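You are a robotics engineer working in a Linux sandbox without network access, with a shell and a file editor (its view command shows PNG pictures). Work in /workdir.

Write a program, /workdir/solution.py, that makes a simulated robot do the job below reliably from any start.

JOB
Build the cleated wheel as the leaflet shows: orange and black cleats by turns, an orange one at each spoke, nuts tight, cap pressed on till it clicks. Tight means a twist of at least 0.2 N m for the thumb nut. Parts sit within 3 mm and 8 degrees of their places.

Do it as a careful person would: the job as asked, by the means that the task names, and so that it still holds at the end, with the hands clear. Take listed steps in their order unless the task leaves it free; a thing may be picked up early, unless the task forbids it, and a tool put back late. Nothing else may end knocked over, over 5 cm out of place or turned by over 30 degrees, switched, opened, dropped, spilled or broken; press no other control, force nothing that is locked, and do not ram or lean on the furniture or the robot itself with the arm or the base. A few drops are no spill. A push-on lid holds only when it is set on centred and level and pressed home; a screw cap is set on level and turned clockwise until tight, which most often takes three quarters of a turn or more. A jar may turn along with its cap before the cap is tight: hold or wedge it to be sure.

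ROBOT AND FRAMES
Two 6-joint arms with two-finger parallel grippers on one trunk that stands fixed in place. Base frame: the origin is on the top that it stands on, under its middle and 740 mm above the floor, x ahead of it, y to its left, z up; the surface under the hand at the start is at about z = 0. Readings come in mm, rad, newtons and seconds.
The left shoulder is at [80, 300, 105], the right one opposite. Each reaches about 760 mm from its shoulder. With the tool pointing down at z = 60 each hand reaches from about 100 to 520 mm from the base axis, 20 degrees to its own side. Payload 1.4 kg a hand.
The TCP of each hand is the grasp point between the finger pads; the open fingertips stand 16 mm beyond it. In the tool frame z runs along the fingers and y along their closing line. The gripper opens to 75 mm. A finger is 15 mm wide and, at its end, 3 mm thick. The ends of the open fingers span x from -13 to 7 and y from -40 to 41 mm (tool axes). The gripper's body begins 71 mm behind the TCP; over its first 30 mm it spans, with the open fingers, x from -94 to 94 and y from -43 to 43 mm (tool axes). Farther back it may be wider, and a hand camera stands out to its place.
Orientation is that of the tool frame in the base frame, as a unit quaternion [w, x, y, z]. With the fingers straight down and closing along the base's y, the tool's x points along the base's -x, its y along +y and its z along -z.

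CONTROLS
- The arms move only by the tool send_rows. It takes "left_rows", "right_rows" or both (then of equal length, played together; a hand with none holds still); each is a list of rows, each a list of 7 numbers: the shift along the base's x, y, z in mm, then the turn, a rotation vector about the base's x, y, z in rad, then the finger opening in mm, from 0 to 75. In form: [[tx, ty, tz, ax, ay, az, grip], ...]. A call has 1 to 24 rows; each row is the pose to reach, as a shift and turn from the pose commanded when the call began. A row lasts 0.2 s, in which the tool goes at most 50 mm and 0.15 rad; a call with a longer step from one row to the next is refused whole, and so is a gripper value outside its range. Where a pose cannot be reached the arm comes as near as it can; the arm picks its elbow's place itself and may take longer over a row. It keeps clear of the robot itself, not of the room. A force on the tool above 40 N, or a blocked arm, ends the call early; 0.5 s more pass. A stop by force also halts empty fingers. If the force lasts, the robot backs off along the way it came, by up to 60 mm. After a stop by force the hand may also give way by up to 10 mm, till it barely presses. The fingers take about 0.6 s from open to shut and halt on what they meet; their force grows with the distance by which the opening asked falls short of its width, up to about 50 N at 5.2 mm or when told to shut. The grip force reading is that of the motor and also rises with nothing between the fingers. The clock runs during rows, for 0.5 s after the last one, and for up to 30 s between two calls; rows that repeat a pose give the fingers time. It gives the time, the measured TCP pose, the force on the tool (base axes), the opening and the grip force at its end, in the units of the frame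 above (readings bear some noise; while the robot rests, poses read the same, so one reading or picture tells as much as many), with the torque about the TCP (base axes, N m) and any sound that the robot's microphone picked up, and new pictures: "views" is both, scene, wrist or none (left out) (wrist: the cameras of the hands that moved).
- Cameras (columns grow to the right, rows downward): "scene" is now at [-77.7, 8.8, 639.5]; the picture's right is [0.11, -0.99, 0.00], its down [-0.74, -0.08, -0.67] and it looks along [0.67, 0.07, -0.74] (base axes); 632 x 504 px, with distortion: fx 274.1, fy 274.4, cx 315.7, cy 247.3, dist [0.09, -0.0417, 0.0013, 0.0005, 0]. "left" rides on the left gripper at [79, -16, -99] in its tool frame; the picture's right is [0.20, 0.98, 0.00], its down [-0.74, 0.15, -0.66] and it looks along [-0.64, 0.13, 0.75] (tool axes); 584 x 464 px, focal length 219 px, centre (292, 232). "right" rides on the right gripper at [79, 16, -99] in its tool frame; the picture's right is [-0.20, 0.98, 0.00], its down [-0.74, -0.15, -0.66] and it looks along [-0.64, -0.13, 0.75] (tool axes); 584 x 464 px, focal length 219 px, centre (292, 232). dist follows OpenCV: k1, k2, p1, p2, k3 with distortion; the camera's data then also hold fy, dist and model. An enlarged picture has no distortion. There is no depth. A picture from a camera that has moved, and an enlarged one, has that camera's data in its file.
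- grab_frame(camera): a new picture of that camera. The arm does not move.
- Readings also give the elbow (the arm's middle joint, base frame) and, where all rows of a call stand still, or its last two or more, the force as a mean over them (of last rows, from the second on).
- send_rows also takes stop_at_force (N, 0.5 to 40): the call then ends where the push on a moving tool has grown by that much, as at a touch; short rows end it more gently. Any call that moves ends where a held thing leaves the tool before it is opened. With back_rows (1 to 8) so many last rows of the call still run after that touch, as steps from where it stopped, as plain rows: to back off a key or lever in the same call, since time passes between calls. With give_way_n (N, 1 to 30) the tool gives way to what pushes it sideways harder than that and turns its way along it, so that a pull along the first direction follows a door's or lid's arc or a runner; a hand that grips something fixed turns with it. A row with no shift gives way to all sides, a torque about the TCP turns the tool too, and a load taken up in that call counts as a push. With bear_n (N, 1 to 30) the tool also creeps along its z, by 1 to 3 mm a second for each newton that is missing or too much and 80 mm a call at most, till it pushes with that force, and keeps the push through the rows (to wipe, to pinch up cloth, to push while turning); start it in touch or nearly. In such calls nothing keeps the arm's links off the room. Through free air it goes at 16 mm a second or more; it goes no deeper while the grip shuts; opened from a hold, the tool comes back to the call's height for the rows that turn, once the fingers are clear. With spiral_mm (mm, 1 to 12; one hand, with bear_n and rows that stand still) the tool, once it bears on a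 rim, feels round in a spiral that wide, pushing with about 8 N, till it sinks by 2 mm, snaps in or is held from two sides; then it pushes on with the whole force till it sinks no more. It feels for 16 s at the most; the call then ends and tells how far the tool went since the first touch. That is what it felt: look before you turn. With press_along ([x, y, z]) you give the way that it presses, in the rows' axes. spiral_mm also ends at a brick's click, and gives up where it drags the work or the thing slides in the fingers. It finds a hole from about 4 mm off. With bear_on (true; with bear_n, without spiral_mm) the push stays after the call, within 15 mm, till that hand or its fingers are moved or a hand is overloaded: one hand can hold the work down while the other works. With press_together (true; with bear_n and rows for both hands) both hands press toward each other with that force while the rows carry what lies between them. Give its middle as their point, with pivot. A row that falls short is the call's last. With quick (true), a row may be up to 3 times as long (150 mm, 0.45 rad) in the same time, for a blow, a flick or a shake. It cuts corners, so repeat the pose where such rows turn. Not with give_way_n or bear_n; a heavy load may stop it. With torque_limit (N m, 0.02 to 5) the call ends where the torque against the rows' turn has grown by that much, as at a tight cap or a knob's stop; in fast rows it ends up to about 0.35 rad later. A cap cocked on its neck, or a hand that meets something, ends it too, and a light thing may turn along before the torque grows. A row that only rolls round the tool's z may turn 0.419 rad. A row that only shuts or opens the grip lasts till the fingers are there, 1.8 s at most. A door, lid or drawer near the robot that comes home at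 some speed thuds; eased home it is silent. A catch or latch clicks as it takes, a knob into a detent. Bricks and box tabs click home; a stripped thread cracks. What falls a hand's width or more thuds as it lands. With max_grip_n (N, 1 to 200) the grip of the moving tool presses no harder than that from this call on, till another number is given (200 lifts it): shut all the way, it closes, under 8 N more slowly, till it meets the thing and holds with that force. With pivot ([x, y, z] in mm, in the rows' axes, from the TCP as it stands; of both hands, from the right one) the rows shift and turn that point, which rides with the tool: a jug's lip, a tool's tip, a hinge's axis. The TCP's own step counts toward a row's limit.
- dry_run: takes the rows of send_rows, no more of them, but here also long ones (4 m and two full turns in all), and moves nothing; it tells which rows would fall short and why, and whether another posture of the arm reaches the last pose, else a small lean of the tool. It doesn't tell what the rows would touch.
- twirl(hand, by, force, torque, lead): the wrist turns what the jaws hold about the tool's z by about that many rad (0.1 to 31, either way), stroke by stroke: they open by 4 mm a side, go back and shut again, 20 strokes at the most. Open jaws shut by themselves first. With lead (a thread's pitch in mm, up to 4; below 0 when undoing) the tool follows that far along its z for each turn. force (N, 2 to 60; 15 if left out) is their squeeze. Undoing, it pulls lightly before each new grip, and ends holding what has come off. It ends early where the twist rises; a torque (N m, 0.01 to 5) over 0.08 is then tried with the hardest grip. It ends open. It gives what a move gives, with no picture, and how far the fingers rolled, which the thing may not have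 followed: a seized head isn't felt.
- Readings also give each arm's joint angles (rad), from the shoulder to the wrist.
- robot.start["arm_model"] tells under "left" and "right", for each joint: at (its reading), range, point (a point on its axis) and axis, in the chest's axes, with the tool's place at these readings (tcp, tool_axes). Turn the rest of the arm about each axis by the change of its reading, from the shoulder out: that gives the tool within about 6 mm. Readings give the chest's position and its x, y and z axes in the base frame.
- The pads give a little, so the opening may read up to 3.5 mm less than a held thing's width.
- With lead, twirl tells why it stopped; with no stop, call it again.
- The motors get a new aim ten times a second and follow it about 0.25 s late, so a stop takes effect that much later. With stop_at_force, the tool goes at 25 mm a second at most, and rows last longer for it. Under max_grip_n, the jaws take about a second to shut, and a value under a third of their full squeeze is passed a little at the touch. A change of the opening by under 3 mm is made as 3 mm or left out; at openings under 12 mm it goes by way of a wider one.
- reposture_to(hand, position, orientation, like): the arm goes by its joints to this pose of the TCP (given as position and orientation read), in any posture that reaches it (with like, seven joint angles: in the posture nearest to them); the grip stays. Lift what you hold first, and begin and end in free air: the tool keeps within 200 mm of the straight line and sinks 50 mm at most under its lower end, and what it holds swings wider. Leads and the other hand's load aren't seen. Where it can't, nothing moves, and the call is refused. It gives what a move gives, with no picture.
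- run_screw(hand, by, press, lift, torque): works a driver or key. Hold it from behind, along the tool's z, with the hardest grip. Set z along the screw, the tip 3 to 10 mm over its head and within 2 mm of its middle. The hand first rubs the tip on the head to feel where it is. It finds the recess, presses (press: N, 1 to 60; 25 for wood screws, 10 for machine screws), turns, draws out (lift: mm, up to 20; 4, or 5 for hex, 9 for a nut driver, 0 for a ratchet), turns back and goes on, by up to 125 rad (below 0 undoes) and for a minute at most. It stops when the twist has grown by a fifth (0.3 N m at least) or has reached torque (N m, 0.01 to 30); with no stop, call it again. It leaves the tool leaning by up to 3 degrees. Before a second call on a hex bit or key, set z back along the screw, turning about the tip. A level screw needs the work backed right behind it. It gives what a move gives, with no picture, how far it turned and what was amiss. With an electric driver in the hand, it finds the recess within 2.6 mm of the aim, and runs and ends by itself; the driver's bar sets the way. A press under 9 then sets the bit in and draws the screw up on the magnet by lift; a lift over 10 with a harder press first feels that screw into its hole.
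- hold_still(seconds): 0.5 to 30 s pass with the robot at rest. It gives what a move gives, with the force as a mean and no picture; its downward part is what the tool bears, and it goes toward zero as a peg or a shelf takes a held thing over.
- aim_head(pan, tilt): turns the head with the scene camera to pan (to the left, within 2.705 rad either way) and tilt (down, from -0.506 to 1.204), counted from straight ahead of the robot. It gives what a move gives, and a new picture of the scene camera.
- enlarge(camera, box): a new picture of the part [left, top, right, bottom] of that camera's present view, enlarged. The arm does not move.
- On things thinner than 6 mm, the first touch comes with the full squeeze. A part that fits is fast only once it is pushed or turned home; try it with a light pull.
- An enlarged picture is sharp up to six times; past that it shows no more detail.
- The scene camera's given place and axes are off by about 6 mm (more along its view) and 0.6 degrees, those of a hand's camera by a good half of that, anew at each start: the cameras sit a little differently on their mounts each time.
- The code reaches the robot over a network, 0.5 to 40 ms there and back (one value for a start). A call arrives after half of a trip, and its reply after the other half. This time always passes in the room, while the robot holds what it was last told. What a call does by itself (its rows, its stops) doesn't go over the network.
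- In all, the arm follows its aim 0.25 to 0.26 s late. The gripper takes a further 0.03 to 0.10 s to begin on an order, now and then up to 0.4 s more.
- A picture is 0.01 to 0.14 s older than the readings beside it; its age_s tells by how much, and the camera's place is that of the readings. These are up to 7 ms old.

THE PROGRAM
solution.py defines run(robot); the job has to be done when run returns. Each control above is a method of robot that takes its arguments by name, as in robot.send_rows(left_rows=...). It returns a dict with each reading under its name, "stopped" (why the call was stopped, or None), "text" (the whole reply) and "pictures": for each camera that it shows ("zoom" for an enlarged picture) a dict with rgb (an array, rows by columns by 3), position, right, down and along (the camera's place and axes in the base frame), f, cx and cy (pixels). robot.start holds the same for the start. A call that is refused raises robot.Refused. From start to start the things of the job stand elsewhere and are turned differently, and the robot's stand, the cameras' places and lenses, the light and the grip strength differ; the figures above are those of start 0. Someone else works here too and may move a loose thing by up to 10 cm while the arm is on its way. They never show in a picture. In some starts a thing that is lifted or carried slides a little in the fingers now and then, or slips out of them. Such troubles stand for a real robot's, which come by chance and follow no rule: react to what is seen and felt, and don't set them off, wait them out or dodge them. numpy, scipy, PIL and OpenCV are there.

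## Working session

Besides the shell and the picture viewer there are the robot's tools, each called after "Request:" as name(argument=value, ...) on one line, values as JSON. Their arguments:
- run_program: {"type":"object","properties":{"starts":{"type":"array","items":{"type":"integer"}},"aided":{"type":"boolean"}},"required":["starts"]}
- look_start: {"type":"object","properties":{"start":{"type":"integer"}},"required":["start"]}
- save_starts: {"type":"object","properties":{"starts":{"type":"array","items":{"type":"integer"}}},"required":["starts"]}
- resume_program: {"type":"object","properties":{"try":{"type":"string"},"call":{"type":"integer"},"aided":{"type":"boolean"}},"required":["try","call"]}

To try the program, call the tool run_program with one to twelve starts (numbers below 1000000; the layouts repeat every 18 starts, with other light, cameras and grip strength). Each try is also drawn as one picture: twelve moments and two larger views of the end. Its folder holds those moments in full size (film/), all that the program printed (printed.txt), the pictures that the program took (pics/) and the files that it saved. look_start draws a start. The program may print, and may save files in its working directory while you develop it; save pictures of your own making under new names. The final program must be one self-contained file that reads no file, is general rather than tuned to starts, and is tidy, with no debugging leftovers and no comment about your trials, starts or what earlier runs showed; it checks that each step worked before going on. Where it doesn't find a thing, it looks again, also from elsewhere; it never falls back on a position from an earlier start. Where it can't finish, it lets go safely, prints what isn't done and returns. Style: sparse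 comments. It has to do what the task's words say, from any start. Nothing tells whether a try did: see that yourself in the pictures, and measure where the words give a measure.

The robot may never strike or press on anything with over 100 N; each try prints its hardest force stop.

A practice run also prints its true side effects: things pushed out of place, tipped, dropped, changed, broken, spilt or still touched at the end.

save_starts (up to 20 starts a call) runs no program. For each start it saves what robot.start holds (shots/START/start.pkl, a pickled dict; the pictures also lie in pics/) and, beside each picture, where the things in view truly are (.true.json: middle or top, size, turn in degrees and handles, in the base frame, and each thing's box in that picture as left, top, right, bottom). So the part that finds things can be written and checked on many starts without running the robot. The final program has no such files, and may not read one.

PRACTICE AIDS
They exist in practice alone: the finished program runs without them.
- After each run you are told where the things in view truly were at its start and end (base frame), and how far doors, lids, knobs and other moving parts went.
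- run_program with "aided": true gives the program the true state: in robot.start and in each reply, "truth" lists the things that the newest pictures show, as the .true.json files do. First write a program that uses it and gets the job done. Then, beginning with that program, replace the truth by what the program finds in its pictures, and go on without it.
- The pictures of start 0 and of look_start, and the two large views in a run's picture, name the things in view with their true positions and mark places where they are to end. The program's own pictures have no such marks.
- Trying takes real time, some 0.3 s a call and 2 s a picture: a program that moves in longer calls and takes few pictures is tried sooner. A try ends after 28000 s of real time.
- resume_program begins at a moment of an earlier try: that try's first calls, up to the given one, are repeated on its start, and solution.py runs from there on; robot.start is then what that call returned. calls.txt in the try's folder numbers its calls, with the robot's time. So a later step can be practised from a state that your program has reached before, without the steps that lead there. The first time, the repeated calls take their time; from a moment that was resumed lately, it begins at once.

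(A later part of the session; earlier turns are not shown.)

View /workdir/tmp/a.png

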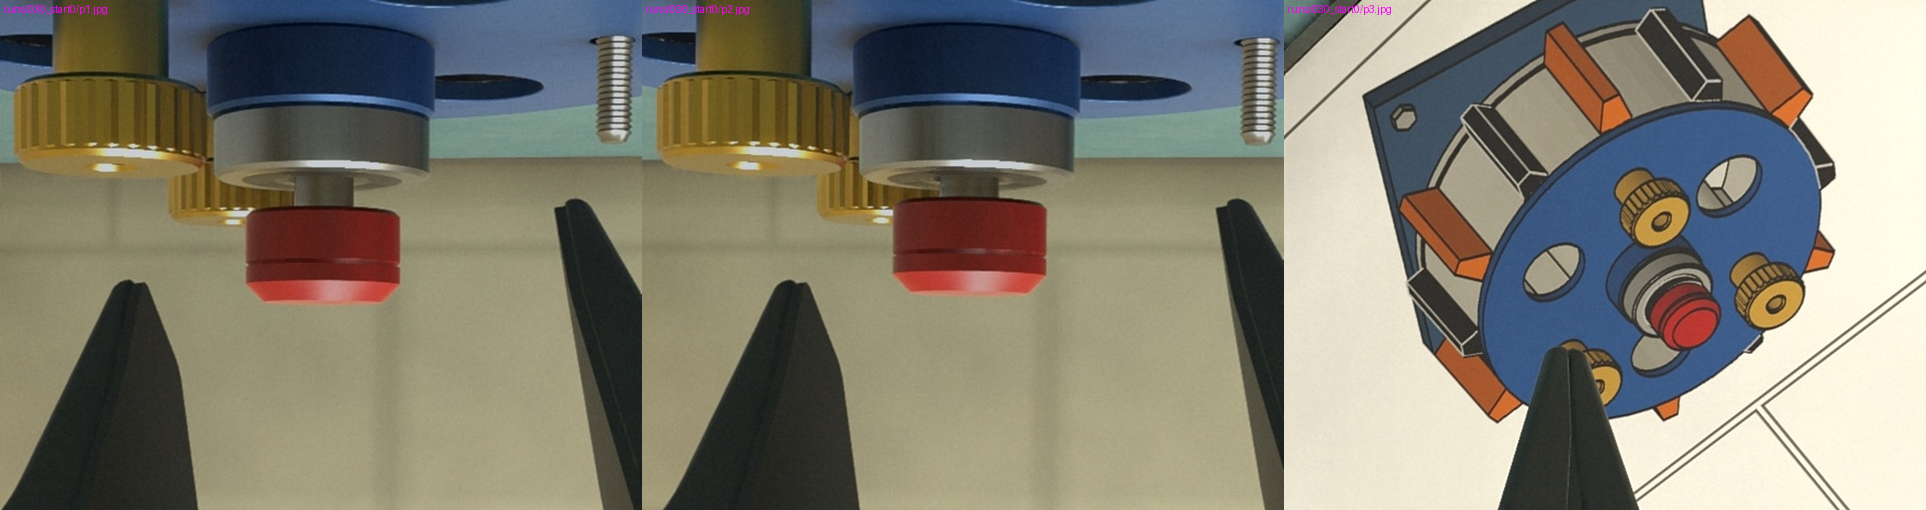

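```bash
cd /workdir && wc -l p/*.py tools/*.py && cat p/1_geometry.py p/2_shapes.py
```

```text
   89 p/1_geometry.py
  308 p/2_shapes.py
  162 p/3_vision.py
   99 p/4_belief.py
  188 p/5_arm.py
  167 p/6_scene.py
  138 p/7_paths.py
  191 p/8_job.py
   81 tools/dbg.py
   50 tools/dims.py
    6 tools/load.py
   15 tools/mont.py
    4 tools/ov.py
   20 tools/rect.py
    9 tools/sub.py
 1527 total
"""Builds the cleated wheel: drum, orange cleats, black cleats, clamp plate, thumb nuts, bearing, cap.

Lengths are in mm, angles in rad, poses are 4 x 4 matrices. One Kalman filter holds the errors of the arms and
cameras and the poses of the parts; it is fed by fitting the parts' edges to the pictures.
"""
import itertools

import cv2
import numpy as np
from numpy.linalg import inv, norm, solve
from scipy.optimize import linear_sum_assignment
from scipy.spatial.transform import Rotation

cv2.setNumThreads(1)
X, Y, Z = np.eye(3)
RANDOM = np.random.default_rng(0)


class Trouble(Exception):
    """A step did not go as planned."""


# ---------------------------------------------------------------- geometry

def rot(v):
    v = np.array(v, float)
    return Rotation.from_rotvec(v.reshape(-1, 3)).as_matrix().reshape(*v.shape, 3)


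def rotvec(R):
    return Rotation.from_matrix(R.reshape(-1, 3, 3)).as_rotvec().reshape(R.shape[:-1])


def pose(R, p):
    T = np.zeros((*np.broadcast_shapes(np.shape(R)[:-2], np.shape(p)[:-1]), 4, 4))
    T[..., :3, :3], T[..., :3, 3], T[..., 3, 3] = R, p, 1
    return T


def shift(p):
    return pose(np.eye(3), p)


def up(z):
    return shift(np.multiply.outer(z, Z))


def turn(axis, angle):
    return pose(rot(np.multiply.outer(angle, axis)), (0, 0, 0))


def twist(x):
    return pose(rot(x[..., 3:]), x[..., :3])


def untwist(T):
    return np.concatenate([T[..., :3, 3], rotvec(T[..., :3, :3])], -1)


def apply(T, P):
    return np.asarray(P, float) @ T[..., :3, :3].swapaxes(-1, -2) + T[..., None, :3, 3]


def unit(v):
    return v / np.maximum(norm(v, axis=-1, keepdims=True), 1e-9)


def polar(r, angle):
    return np.stack([r * np.cos(angle), r * np.sin(angle)], -1)


def angles(n):
    return np.arange(n) * 2 * np.pi / n


def circle(r, n=24):
    return polar(r, angles(n))


def turned(points, angle):
    return np.array(points) @ rot(Z * angle)[:2, :2].T


def box(x, y):
    return np.array([(-x, -y), (x, -y), (x, y), (-x, y), (-x, -y)])


def lattice(*axes):
    return np.array(list(itertools.product(*axes)), float)
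# ---------------------------------------------------------------- the parts

CELL = 0.25
TIP = 14.5
THIRDS = np.radians([30, 150, 270])
STUDS = polar(48, THIRDS)
POCKETS = lattice((-75, -25, 25, 75), (-50, 0, 50))
DISC_TOP, STUD_TOP, SPINDLE_TOP = 34.0, 100.5, 119.5


class Holds:
    """Ways to put the fingers to a part: tool poses in the part's frame, with the width between the pads and a cost."""

    def __init__(self):
        self.poses, self.widths, self.costs = np.zeros((0, 4, 4)), np.zeros(0), np.zeros(0)

    def add(self, point, width, yaws, tilts, pad=10, cost=0.0):
        """The point comes to lie between the fingers, pad mm beyond the TCP."""
        yaw, tilt = lattice(yaws, np.radians(tilts)).T
        self.poses = np.vstack([self.poses, shift(point) @ turn(Z, yaw) @ turn(Y, np.pi - tilt) @ up(-pad)])
        self.widths = np.r_[self.widths, 0 * yaw + width]
        self.costs = np.r_[self.costs, cost + 4 * tilt ** 2 + abs(tilt)]


class Shape:
    """A kind of part: edges to fit, a height field that hides them, colours to find it by, solids to keep clear of."""

    def __init__(self, name, reach, pitch, middle=(0, 0, 0), period=0.0):
        self.name, self.reach, self.pitch, self.period = name, reach, pitch, period
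        self.middle = np.array(middle, float)
        axis = np.arange(-reach, reach + CELL, CELL, dtype='f4')
        self.x, self.y = axis[:, None], axis[None]
        self.low = np.full((len(axis), len(axis)), 1e3, 'f4')
        self.high = -self.low
        self.span = (0, 0)
        self.edges = np.zeros((0, 7))
        self.tubes, self.fillets, self.colours, self.solids = [], [], [], []
        self.grips, self.pushes, self.weight = Holds(), Holds(), 0.3

    def fill(self, mask, low, high):
        mask = cv2.erode(mask.astype('u1'), np.ones((3, 3), 'u1'), borderValue=0) > 0
        self.low = np.where(mask, np.minimum(self.low, low + CELL), self.low).astype('f4')
        self.high = np.where(mask, np.maximum(self.high, high - CELL), self.high).astype('f4')
        self.span = (self.low.min(), self.high.max())

    def within(self, r, at=(0, 0)):
        return np.hypot(self.x - at[0], self.y - at[1]) < r

    def inside(self, outline):
        corners = np.round((np.array(outline)[:, ::-1] + self.reach) / CELL).astype('i4')
        return cv2.fillPoly(np.zeros(self.low.shape, 'u1'), [corners], 1) > 0

    def add(self, P, D, bright):
        """bright is 1 or -1 where the picture is brighter left or right of the edge, seen from above."""
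        self.edges = np.vstack([self.edges, np.c_[P, np.broadcast_to(D, P.shape), np.full(len(P), bright)]])

    def line(self, a, b, bright=0):
        a, b = np.array(a, float), np.array(b, float)
        length = norm(b - a)
        n = max(1, int(length / self.pitch + 0.37))
        trim = min(0.6 / length, 0.4)
        self.add(a + np.outer(trim + (1 - 2 * trim) * (np.arange(n) + 0.5) / n, b - a), unit(b - a), bright)

    def outline(self, corners, z, bright=0):
        for a, b in zip(corners[:-1], corners[1:]):
            self.line((*a, z), (*b, z), bright)

    def ring(self, r, z, at=(0, 0), bright=0):
        a = angles(max(10, int(2 * np.pi * r / self.pitch)))
        self.add(np.c_[polar(r, a) + at, 0 * a + z], np.c_[-np.sin(a), np.cos(a), 0 * a], bright)

    def tube(self, r, low, high, at=(0, 0)):
        n = max(1, int((high - low) / self.pitch + 0.37))
        self.tubes += [(*at, low + (high - low) * (i + 0.5) / n, r) for i in range(n)]

    def fillet(self, a, b, normal, other, r):
        """The edge from a to b between two faces, rounded off with radius r."""
        a, b, n = np.array(a), np.array(b), max(1, int(norm(np.subtract(b, a)) / self.pitch - 0.5))
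        inset = r * (normal + other) / (1 + normal @ other)
        self.fillets += [(*(a + (b - a) * (i + 1) / (n + 1) - inset), *unit(b - a), *(inset / r), r) for i in range(n)]

    def solid(self, low, high, r=0, half=(0, 0), at=(0, 0), lean=0.0):
        self.solids.append((turn(Y, lean) @ shift((*at, (low + high) / 2)), (*half, (high - low) / 2, r)))

    def samples(self, eye):
        """Points, directions and polarities of the edges as they look from the eye."""
        tubes, fillets = np.reshape(self.tubes, (-1, 4)), np.reshape(self.fillets, (-1, 10))
        out = eye[:2] - tubes[:, :2]
        toward = np.arctan2(out[:, 1], out[:, 0])
        swing = np.arccos(np.minimum(tubes[:, 3] / norm(out, axis=1), 1))
        rest = np.tile([0, 0, 1, 0], (len(tubes), 1))
        sides = [np.c_[tubes[:, :2] + polar(tubes[:, 3], toward + s * swing), tubes[:, 2], rest] for s in (1, -1)]
        axis, along, corner, r = np.split(fillets, (3, 6, 9), axis=1)
        grazing = unit(np.cross(along, axis - eye))
        lean = (grazing * corner).sum(1, keepdims=True)
        crest = np.where(abs(lean) > 1, grazing * np.sign(lean), unit(corner))
        return np.vstack([self.edges, *sides, np.c_[axis + r * crest, along, 0 * r]])

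    def holds(self, P):
        i = np.clip(((P[..., :2] + self.reach) / CELL + 0.5).astype(int), 0, len(self.x) - 1)
        return (P[..., 2] > self.low[i[..., 0], i[..., 1]]) & (P[..., 2] < self.high[i[..., 0], i[..., 1]])

    def hides(self, P, eye):
        ray = unit(eye - P) + 1e-9
        bounds = np.array([[-self.reach, -self.reach, self.span[0]], [self.reach, self.reach, self.span[1]]])
        cuts = (bounds[:, None] - P) / ray
        near = np.maximum(cuts.min(0).max(1), 0.6)
        far = np.minimum(cuts.max(0).min(1), norm(eye - P, axis=1))
        hidden = far > near
        t = near[hidden, None] + np.outer((far - near)[hidden], np.linspace(0, 1, 60) ** 1.4)
        hidden[hidden] = self.holds(P[hidden, None] + t[..., None] * ray[hidden, None]).any(1)
        return hidden

    def corners(self):
        """Points round the upper and lower rims of the solids."""
        rims = []
        for T, (x, y, z, r) in self.solids:
            rim = circle(r, 16 if r > 30 else 8) if r else box(x, y)[:4]
            rims += [apply(T, np.c_[rim, np.full(len(rim), h)]) for h in (-z, z)]
        return np.vstack(rims)


def stand_shape():
    s = Shape('stand', 76, 3, (0, 0, 50), 2 * np.pi)
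    s.outline(box(69.6, 69.6), 7.9)
    s.outline(box(69.6, 69.6), 1)
    s.fill(s.inside(box(69.6, 69.6)), 0, 7.9)
    for bolt in box(59.07, 59.07)[:4]:
        s.outline(polar(5.3, np.radians(np.arange(30, 391, 60))) + bolt, 10.2, 1)
    s.ring(75.7, DISC_TOP, bright=1)
    s.ring(75.8, 29)
    s.fill(s.within(75.7), 29, DISC_TOP)
    s.ring(19, 77.5)
    s.ring(17, 79.5)
    s.fill(s.within(17), 0, 79.5)
    s.pitch = 2
    posts = [(19, DISC_TOP, 77.5, (0, 0)), (4.9, 79.5, SPINDLE_TOP - 1.5, (0, 0))]
    for r, low, high, at in posts + [(3, DISC_TOP, STUD_TOP - 1.5, at) for at in STUDS]:
        s.ring(r, low, at)
        s.tube(r, low, high, at)
        s.fill(s.within(r, at), 0, high)
        s.solid(0, high + 2, r, at=at)
    s.ring(3.9, SPINDLE_TOP)
    for at in STUDS:
        s.ring(1.87, STUD_TOP, at)
    s.solid(0, 10, half=(70, 70))
    s.solid(0, DISC_TOP, 76)
    s.colours = [('pale', 34, np.vstack([circle(35), circle(62)])), ('not pale', 34, circle(88)),
                 ('blue', 8, np.vstack([box(66, 50)[:4], box(50, 66)[:4], box(66, 66)[:4]]))]
    return s


def drum_shape():
    s = Shape('drum', 76, 3.5, (0, 0, 23), 2 * np.pi / 3)
    half = np.array([(65.4, 6.38), (70.7, 6.38), (70.7, 3.43)])
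    arc = polar(74.93, np.linspace(0.0458, np.pi / 6 - 0.0458, 5))
    segment = np.vstack([half, arc, turned(half[::-1] * (1, -1), np.pi / 6)])
    wall = s.within(65.7) & ~s.within(61.85) | s.within(26) & ~s.within(19.45)
    for a in angles(12):
        outline = turned(segment, a)
        wall |= s.inside(outline)
        s.outline(outline, 46, 1)
        s.outline(turned([(65.4, -4), (65.4, 4)], a), 46, 1)
        s.outline(outline[3:8], 0)
        for corner in outline[[3, 7]]:
            s.line((*corner, 3), (*corner, 43))
        s.solids.append((turn(Z, a) @ shift((68, 0, 23)), (7, 20, 23, 0)))
    s.fill(wall, 0, 46)
    s.ring(61.85, 46, bright=-1)
    s.ring(26, 45.7, bright=1)
    s.ring(19.45, 45.7, bright=-1)
    s.pitch = 2
    for a, at in zip(THIRDS, STUDS):
        s.ring(3.4, 27.7, at, -1)
        s.ring(8, 27.7, at, 1)
        for side in ([(27, -3), (40, -3)], [(40, 3), (27, 3)]):
            s.outline(turned(side, a), 27.7, 1)
        s.fill((s.within(8, at) | s.inside(turned(box(19, 3) + (44, 0), a))) & ~s.within(3.4, at), 0, 27.7)
    s.solid(0, 46, 26)
    s.solid(0, 28, 62)
    s.colours = [('pale', 46, circle(68)), ('pale', 46, circle(22)), ('not pale', 46, circle(92)),
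                 ('not pale', 40, np.vstack([polar(40, THIRDS + a) for a in (0.7, 1.05, 1.4)]))]
    s.grips.add((0, 0, 40), 52, angles(36), (0, 10, 20, 28, 35), pad=8)
    s.pushes.add((0, 0, 46), 42, angles(24), (0, 10, 20), TIP)
    s.weight = 2.5
    return s


def cleat_shape(name, length, colour, head=6, t=4, neck=3, n=10, w=7, tip=3.5, r=0.8, h=45):
    s = Shape(name, 26, 1.5, (length / 2, 0, 22.5), 2 * np.pi)
    half = np.array([(0, -head), (t, -head), (t, -neck), (n, -neck), (n, -w), (length, -tip)])
    outline = np.vstack([half, half[::-1] * (1, -1), half[:1]])
    faces = unit(np.cross(np.c_[np.diff(outline, axis=0), np.zeros(12)], Z))
    for a, b, face in zip(outline, outline[1:], faces):
        s.fillet((*a, h), (*b, h), face, Z, r)
        s.fillet((*a, 0), (*b, 0), face, -Z, r)
    s.pitch = 2.5
    for k in (0, 1, 4, 5, 6, 7, 10, 11):
        s.fillet((*outline[k], 0), (*outline[k], h), faces[k - 1], faces[k], r)
    s.fill(cv2.erode(s.inside(outline).astype('u1'), None), 0.2, 44.8)
    s.solid(0, 45, half=(length / 2, 7), at=(length / 2, 0))
    s.colours = [(colour, 45, [(2, -3), (2, 3), (7, 0), (13, -3), (13, 3), (length - 3, 0)])]
    s.grips.add((10, 0, 37), 14, (0, np.pi), range(-20, 41, 10))
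    s.grips.add((length / 2, 0, 37), length, (-np.pi / 2, np.pi / 2), range(-20, 41, 10))
    s.pushes.add((13, 0, 45), 0, angles(24), (0, 10, 20), TIP)
    return s


def rack_shape():
    s = Shape('cleat holder', 103, 4, (0, 0, 10), 2 * np.pi)
    s.outline(box(99.6, 74.8), 4)
    s.solid(0, 4, half=(100, 75))
    for at in POCKETS:
        outer, inner = box(15.9, 10.9) + at, box(13.5, 8) + at
        s.outline(outer, 12.7, 1)
        s.outline(inner, 12.7, -1)
        s.fill(s.inside(outer) & ~s.inside(inner), 4, 12.7)
    s.solid(0, 13, half=(91, 61))
    s.colours = [('orange', 38, POCKETS[:6]), ('dark', 38, POCKETS[6:]),
                 ('not table', 4, lattice((-94, -50, 0, 50, 94), (-68, -25, 25, 68))),
                 ('not dark', 4, lattice((-50, 0, 50), (-68, -25, 25, 68)))]
    return s


def plate_shape():
    s = Shape('clamp plate', 77, 3, (0, 0, 4), 2 * np.pi / 3)
    disc = s.within(76) & ~s.within(14.43)
    for r, z in ((76, 4), (76, 0.3), (18.9, 15.5), (14.43, 15.5), (14.43, 0.3)):
        s.ring(r, z)
    windows = polar(-45.7, THIRDS)
    for r, at in [(14.15, at) for at in windows] + [(3.7, at) for at in STUDS]:
        s.ring(r, 4, at)
        s.ring(r, 0.3, at)
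        disc &= ~s.within(r, at)
    s.fill(disc, 0, 4)
    s.fill(disc & s.within(18.9), 0, 15.5)
    s.solid(0, 4, 76)
    s.solid(0, 16, 19)
    s.colours = [('blue', 4, circle(68)), ('blue', 4, circle(27)), ('not blue', 4, circle(86)),
                 ('not blue', 4, np.vstack([circle(7, 6) + at for at in windows]))]
    s.grips.add((0, 0, 11.5), 38, angles(36), (0, 10, 20, 28, 35, 42), pad=11)
    s.pushes.add((0, 0, 16), 30, angles(24), (0, 10, 20), TIP)
    s.weight = 1.6
    return s


def round_shape(name, steps, rings, colours, pitch=1.5):
    """A turned part from its steps (radius, low, high) and the rings (radius, height, bright) that show on it."""
    s = Shape(name, steps[-1][0] + 1, pitch, (0, 0, steps[-1][2] / 2))
    for r, low, high in steps:
        s.tube(r, low + 1, high - 1)
        s.fill(s.within(r), low, high - 1)
        s.solid(low, high, r)
    for r, z, bright in rings:
        s.ring(r, z, bright=bright)
    s.colours = colours
    return s


def leaflet_shape():
    s = Shape('leaflet', 1, 1, period=2 * np.pi)
    s.solid(0, 300, half=(3, 212), lean=0.52)
    s.solid(0, 200, half=(50, 212), at=(165, 0))
    across = np.linspace(-200, 200, 21)
    s.colours = [('pale', 8, lattice([5], across)), ('pale', 100, lattice([57], across)),
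                 ('table', 0, lattice([-12], across)), ('not pale', 8, lattice([0, 15], (-235, -225, 225, 235)))]
    return s


def finger_shape():
    """In these axes x is the tool's x, y runs along the finger and z out from its pad."""
    s = Shape('finger', 72, 2)
    inner = [(5.9, 14.1), (-5, 13.9), (-20, 0.4), (-35, -17.9), (-47.3, -32.2), (-55.2, -42.3)]
    inner = [(x, y, 0.046 * (12.5 - y)) for x, y in inner]
    outer = [inner[0], (5.8, 14.1, 2.9), (5.5, -12.4, 7.8), (6, -49.1, 22.7)]
    for a, b in [*zip(inner, inner[1:]), *zip(outer, outer[1:])]:
        s.line(a, b)
    face = s.inside([corner[:2] for corner in inner] + [(-60, -70), (6, -70)])
    s.fill(face, 0.046 * (12.5 - s.y), np.interp(s.y, (-49, -12.4, 14), (22.7, 7.8, 2.9)))
    return s


def mount_shape():
    s = Shape('robot', 1, 1)
    s.solid(0, 30, 52)
    s.solid(0, 700, 36)
    for y in (-300, 300):
        s.solid(0, 10, half=(40, 102), at=(60, y))
        s.solid(0, 140, 48, at=(60, y))
    return s


STAND, DRUM, RACK, PLATE = stand_shape(), drum_shape(), rack_shape(), plate_shape()
LEAFLET, FINGER, MOUNT = leaflet_shape(), finger_shape(), mount_shape()
ORANGE, BLACK = cleat_shape('orange cleat', 25, 'orange'), cleat_shape('black cleat', 19, 'dark')
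NUT = round_shape('thumb nut', [(7.8, 0, 16), (12.8, 15, 25)],
                  [(12.35, 25, 0), (3.1, 25, 0), (12.8, 15, 0), (7.8, 0.5, 0)],
                  [('brass', 24, circle(8)), ('not brass', 24, circle(32))])
BEARING = round_shape('bearing', [(14, 0, 13), (18, 12.5, 22)],
                      [(18, 21, 0), (13.4, 22, -1), (8, 22, 1), (5.3, 21, -1), (18, 12.5, 0), (14, 0.5, 0)],
                      [('drab', 22, np.vstack([circle(7), circle(11), circle(14)])), ('table', 16, circle(36))], 2)
CAP = round_shape('cap', [(13, 0, 16)], [(10.2, 16, 0), (13, 12.3, 0), (13, 0.5, 0)],
                  [('red', 15, circle(7)), ('not red', 15, circle(30))])
NUT.grips.add((0, 0, 20), 26, angles(24), [0])
BEARING.grips.add((0, 0, 18), 36, angles(24), (0, 10, 20, 28, 35, 42), pad=11)
CAP.grips.add((0, 0, 8), 26, angles(24), (0, 10, 20, 28, 35))
BEARING.pushes.add((0, 0, 22), 24, angles(24), (0, 10, 20), TIP)
CAP.pushes.add((0, 0, 16), 0, angles(24), (0, 10, 20), TIP)
```

```bash
cd /workdir && cat p/3_vision.py p/4_belief.py
```

```text
# ---------------------------------------------------------------- pictures

TABLE_COLOUR = (110, 140, 132)
GRID_STEP = 4
GRID = np.stack(np.meshgrid(np.arange(-500, 900, GRID_STEP), np.arange(-900, 900, GRID_STEP), 0, indexing='ij'), -1)[:, :, 0]


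class View:
    """A picture without distortion, and its pinhole. gain evens out the camera's brightness and colour cast."""

    def __init__(self, picture, gain=None):
        rgb = np.ascontiguousarray(picture['rgb'], 'u1')
        self.f = float(picture['f'])
        self.centre = np.array([picture['cx'], picture['cy']]) - 0.5
        self.size = np.array(rgb.shape[1::-1])
        self.lens = np.array([[self.f, 0, self.centre[0]], [0, self.f, self.centre[1]], [0, 0, 1]])
        self.distortion = np.array(picture.get('dist', np.zeros(5)), float)
        if self.distortion.any():
            rgb = cv2.undistort(rgb, self.lens, self.distortion)
        if gain is None:
            red, green, blue = rgb.transpose(2, 0, 1)
            table = rgb[(green > 1.1 * red) & (green > 0.9 * blue) & (green > 50)]
            gain = TABLE_COLOUR / np.median(table, 0) if len(table) > 500 else np.ones(3)
        self.gain = gain
        self.rgb = (rgb * gain).astype('f4')
        u, _, v = np.linalg.svd(np.array([picture['right'], picture['down'], picture['along']]).T)
        self.given = pose(u @ v, picture['position'])
        self.tone = np.sqrt(self.rgb + 10) * 10
        self.blurs, self.maps, self.masks = {}, {}, {}

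    def pixel(self, P):
        return self.f * P[..., :2] / np.maximum(P[..., 2:], 1.0) + self.centre

    def shows(self, P, margin=4):
        uv = self.pixel(P)
        return (P[..., 2] > 1) & (uv > margin).all(-1) & (uv < self.size - 1 - margin).all(-1)

    def blurred(self, sigma):
        if sigma not in self.blurs:
            self.blurs[sigma] = cv2.GaussianBlur(self.tone, (0, 0), sigma)
        return self.blurs[sigma]

    def mask(self, colour):
        if not self.masks:
            h, s, v = cv2.split(cv2.cvtColor(cv2.GaussianBlur(self.rgb, (0, 0), 0.6), cv2.COLOR_RGB2HSV))
            table = (abs(h - 160) < 32) & (s > 0.08) & (s < 0.42) & (v > 55)
            self.masks = {'table': table,
                          'orange': (abs(h - 22) < 10) & (s > 0.5) & (v > 55),
                          'brass': (abs(h - 51) < 19) & (s > 0.5) & (v > 20),
                          'red': (abs(h - 178) > 166) & (s > 0.5) & (v > 55),
                          'blue': (abs(h - 218) < 22) & (s > 0.22) & (v > 30),
                          'pale': (s < 0.36) & (v > 115) & ((h < 90) | (s < 0.06)),
                          'dark': v < 68,
                          'drab': ~table & ((s < 0.4) | (v < 45))}
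        return ~self.masks[colour[4:]] if colour.startswith('not ') else self.masks[colour]

    def steps(self, uv, normal, bright, span):
        """The four best steps of colour on each sample's normal: offsets in pixels and strengths up to 1."""
        stride = int(2 ** np.clip(np.floor(np.log2(span / 10)), 0, 3))
        n = int(span / stride) + 3
        s = np.arange(-n, n + 1) * stride
        line = uv[:, None] + s[:, None] * normal[:, None]
        side = stride * normal[:, None, ::-1] * (1, -1)
        lines = [cv2.remap(self.blurred(0.7 * stride), (line + k * side).astype('f4'), None, cv2.INTER_LINEAR,
                           borderMode=cv2.BORDER_REPLICATE) for k in range(-2, 3)]
        profile = sum(lines) / 5
        slope = profile[:, 2:] - profile[:, :-2]
        size = norm(slope, axis=2)
        a, b, c = size[:, :-2], size[:, 1:-1], size[:, 2:]
        good = (b > a) & (b >= c) & (bright[:, None] * slope[:, 1:-1].sum(2) >= 0)
        good &= norm((lines[3] - lines[1])[:, 2:-2], axis=2) < 0.5 * b + 1.5
        offset = s[2:-2] + stride * 0.5 * (a - c) / np.minimum(a - 2 * b + c, -1e-6)
        strength = good * b ** 3 / (b ** 3 + 7.0 ** 3) * (0.6 + 0.4 * np.tanh(b / 30))
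        best = np.argsort(-strength, axis=1)[:, :4]
        return np.take_along_axis(offset * good, best, 1), np.take_along_axis(strength, best, 1)

    def edge_maps(self, scale):
        """Nearness to an edge for each of eight directions of its normal, in cells of scale pixels."""
        if not self.maps:
            gx, gy = (cv2.Sobel(self.blurred(1.2), -1, *way) / 4 for way in ((1, 0), (0, 1)))
            xx, yy, xy = (np.einsum('ijk,ijk->ij', a, b) for a, b in ((gx, gx), (gy, gy), (gx, gy)))
            angle = np.arctan2(2 * xy, xx - yy)
            strength = (xx + yy) ** 1.5 / ((xx + yy) ** 1.5 + 5.0 ** 3)
            self.maps[0] = [(strength * np.maximum(np.cos(angle - float(a)), 0) ** 2).astype('f4') for a in angles(8)]
        if scale not in self.maps:
            cell = np.ones((scale + 1, scale + 1), 'u1')
            maps = np.array([cv2.GaussianBlur(cv2.dilate(m, cell)[::scale, ::scale], (0, 0), 0.8) for m in self.maps[0]])
            self.maps[scale] = maps - 0.5 * maps.mean(0)
        return self.maps[scale]

    def rate(self, edges, poses, blur):
        """How well the edges lie on the picture's, within about blur pixels, at each of many poses."""
        edges = edges[::len(edges) // 200 + 1].astype('f4')
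        scale = int(2 ** np.clip(np.round(np.log2(blur)), 1, 4))
        scores = []
        for T in np.array_split(poses.astype('f4'), len(poses) // 500 + 1):
            R = T[:, :3, :3].swapaxes(1, 2)
            P = edges[:, :3] @ R + T[:, None, :3, 3]
            n = normals(P, edges[:, 3:6] @ R)
            k = np.round(np.arctan2(n[..., 1], n[..., 0]) * 8 / np.pi).astype(int) % 8
            uv = (np.clip(self.pixel(P) + scale / 2, 0, self.size - 1) / scale).astype(int)
            scores.append((self.edge_maps(scale)[k, uv[..., 1], uv[..., 0]] * self.shows(P)).mean(1))
        return np.concatenate(scores)

    def fit(self, edges, T, x, prior, widths):
        """Changes x till the edges at T @ twist(x) lie on the picture's, searching ever narrower widths in mm.

        prior is the information on x about zero. Gives x, the picture's information on it and each edge's support.
        """
        x = np.array(x, float)
        for width in widths:
            near = T @ twist(x + 1e-5 * np.eye(7, 6, -1))
            P = apply(near, edges[:, :3])
            uv, n = self.pixel(P), normals(P[0], edges[:, 3:6] @ near[0, :3, :3].T)
            J = ((uv[1:] - uv[0]) * n).sum(2).T / 1e-5
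            sigma = max(width * self.f / max(np.median(P[0, :, 2]), 30), 0.8)
            offset, strength = self.steps(uv[0], n, edges[:, 6], 2.5 * sigma)
            first = x
            for _ in range(4):
                gap = offset - (J @ (x - first))[:, None]
                w = strength * np.exp(-0.5 * (gap / sigma) ** 2)
                support = w.max(1)
                w = w * w / np.maximum(support[:, None], 1e-9)
                w /= (w.sum(1, keepdims=True) + 0.25) * sigma ** 2 * (1 + len(edges) / 60)
                info = J.T @ (w.sum(1)[:, None] * J)
                x = x + solve(info + prior, J.T @ (w * gap).sum(1) - prior @ x)
        return x, info, support


def normals(P, D):
    """Picture normals of edges given in camera axes, pointing to their left."""
    along = unit(D[..., :2] * P[..., 2:] - P[..., :2] * D[..., 2:])
    return np.stack([along[..., 1], -along[..., 0]], -1)


def overhead(view, camera, mask, z):
    """A mask of the picture as it falls on the level plane at height z."""
    uv = view.pixel(apply(inv(camera), (GRID + z * Z).reshape(-1, 3))).reshape(*GRID.shape[:2], 2)
    return cv2.remap(mask.astype('f4'), np.clip(uv, -9, 9999).astype('f4'), None, cv2.INTER_LINEAR)


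def spots(view, camera, shape, open_view, count):
    """The poses on the table at which the picture's colours are most like the shape's, with their scores."""
    layers = [overhead(view, camera, np.where(open_view, view.mask(colour), 0.7 * colour.startswith(('not', 'table'))), z)
              for colour, z, _ in shape.colours]
    best, best_yaw = np.zeros((2, *GRID.shape[:2]))
    for yaw in np.arange(0, shape.period - 1e-6, np.radians(5)) if shape.period else [0]:
        score = 1
        for layer, (_, _, points) in zip(layers, shape.colours):
            cells = np.round(turned(points, yaw) / GRID_STEP).astype(int)
            half = abs(cells).max()
            kernel = np.zeros((2 * half + 1, 2 * half + 1), 'f4')
            np.add.at(kernel, tuple((cells + half).T), 1 / len(cells))
            score = score * cv2.filter2D(layer, -1, kernel, borderType=cv2.BORDER_CONSTANT)
        best_yaw[score > best] = yaw
        best = np.maximum(best, score)
    found = []
    for _ in range(count):
        i = np.unravel_index(best.argmax(), best.shape)
        found.append((best[i], shift(GRID[i]) @ turn(Z, best_yaw[i])))
        best[norm(GRID - GRID[i], axis=2) < 24] = 0
    return found
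# ---------------------------------------------------------------- what is believed

class Belief:
    """The state and covariance of the Kalman filter. Poses are functions of the state."""

    def __init__(self):
        self.x, self.P = np.zeros(0), np.zeros((0, 0))

    def add(self, sigma):
        block = slice(len(self.x), len(self.x) + len(sigma))
        self.x, self.P = np.pad(self.x, (0, len(sigma))), np.pad(self.P, (0, len(sigma)))
        self.blur(block, sigma)
        return block

    def blur(self, block, sigma):
        self.P[block, block] += np.diag(np.square(sigma))

    def fade(self, block, keep, sigma):
        self.x[block] *= keep
        self.P[block] *= keep
        self.P[:, block] *= keep
        self.blur(block, np.sqrt(1 - keep ** 2) * np.array(sigma))

    def slope(self, function):
        T = function(self.x + 1e-5 * np.eye(len(self.x) + 1, len(self.x), -1))
        return T[0], untwist(inv(T[0]) @ T[1:]).T / 1e-5

    def spread(self, function):
        T, J = self.slope(function)
        return T, J @ self.P @ J.T

    def update(self, function, measured, noise, extra=0):
        before = self.x
        for _ in range(3):
            T, J = self.slope(function)
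            gain = solve(J @ self.P @ J.T + noise, J @ self.P).T
            self.x = before + gain @ (untwist(inv(T) @ measured) + extra + J @ (self.x - before))
        rest = np.eye(len(before)) - gain @ J
        self.P = rest @ self.P @ rest.T + gain @ noise @ gain.T


class Frame:
    """An uncertain pose, in the base frame or riding on a parent."""

    def __init__(self, belief, T, sigma, parent=None):
        self.belief, self.block = belief, belief.add(sigma)
        self.local, self.parent = T, parent

    def at(self, x=None):
        x = self.belief.x if x is None else x
        T = self.local @ twist(x[..., self.block])
        return self.parent.at(x) @ T if self.parent else T

    def seen_from(self, other):
        return lambda x=None: inv(other.at(x)) @ self.at(x)

    def blur(self, sigma):
        self.belief.blur(self.block, sigma)

    def put(self, T, sigma, parent=None):
        self.local, self.parent = T, parent
        self.belief.fade(self.block, 0, sigma)

    def attach(self, parent, sigma):
        belief = self.belief
        self.local, J = belief.slope(self.seen_from(parent) if parent else self.at)
        self.parent = parent
        belief.x[self.block] = 0
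        belief.P[self.block] = J @ belief.P
        belief.P[:, self.block] = belief.P @ J.T
        self.blur(sigma)


class Part(Frame):
    def __init__(self, belief, shape):
        super().__init__(belief, np.eye(4), np.zeros(6))
        self.shape, self.found, self.seat = shape, False, None

    def middle(self):
        return apply(self.at(), self.shape.middle)[0]


class Eye(Frame):
    def __init__(self, robot, belief, name, sigma, arm=None):
        self.robot, self.name = robot, name
        self.first = View(robot.start['pictures'][name])
        super().__init__(belief, inv(arm.at()) @ self.first.given if arm else self.first.given, sigma, arm)

    def whole(self):
        return View(self.robot.grab_frame(camera=self.name)['pictures'][self.name], self.first.gain)

    def zoom(self, point, radius):
        full = self.first
        P = apply(inv(self.at()), point)
        uv = cv2.projectPoints(P, np.zeros(3), np.zeros(3), full.lens, full.distortion)[0].ravel()
        half = full.size / 2 * np.clip(2 * radius * full.f * norm(P) / P[0, 2] ** 2 / full.size[1], 1 / 6, 1)
        uv = np.clip(uv, half, full.size - half)
        reply = self.robot.enlarge(camera=self.name, box=[int(v) for v in np.round([*(uv - half), *(uv + half)])])
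        return View(reply['pictures']['zoom'], full.gain)
```

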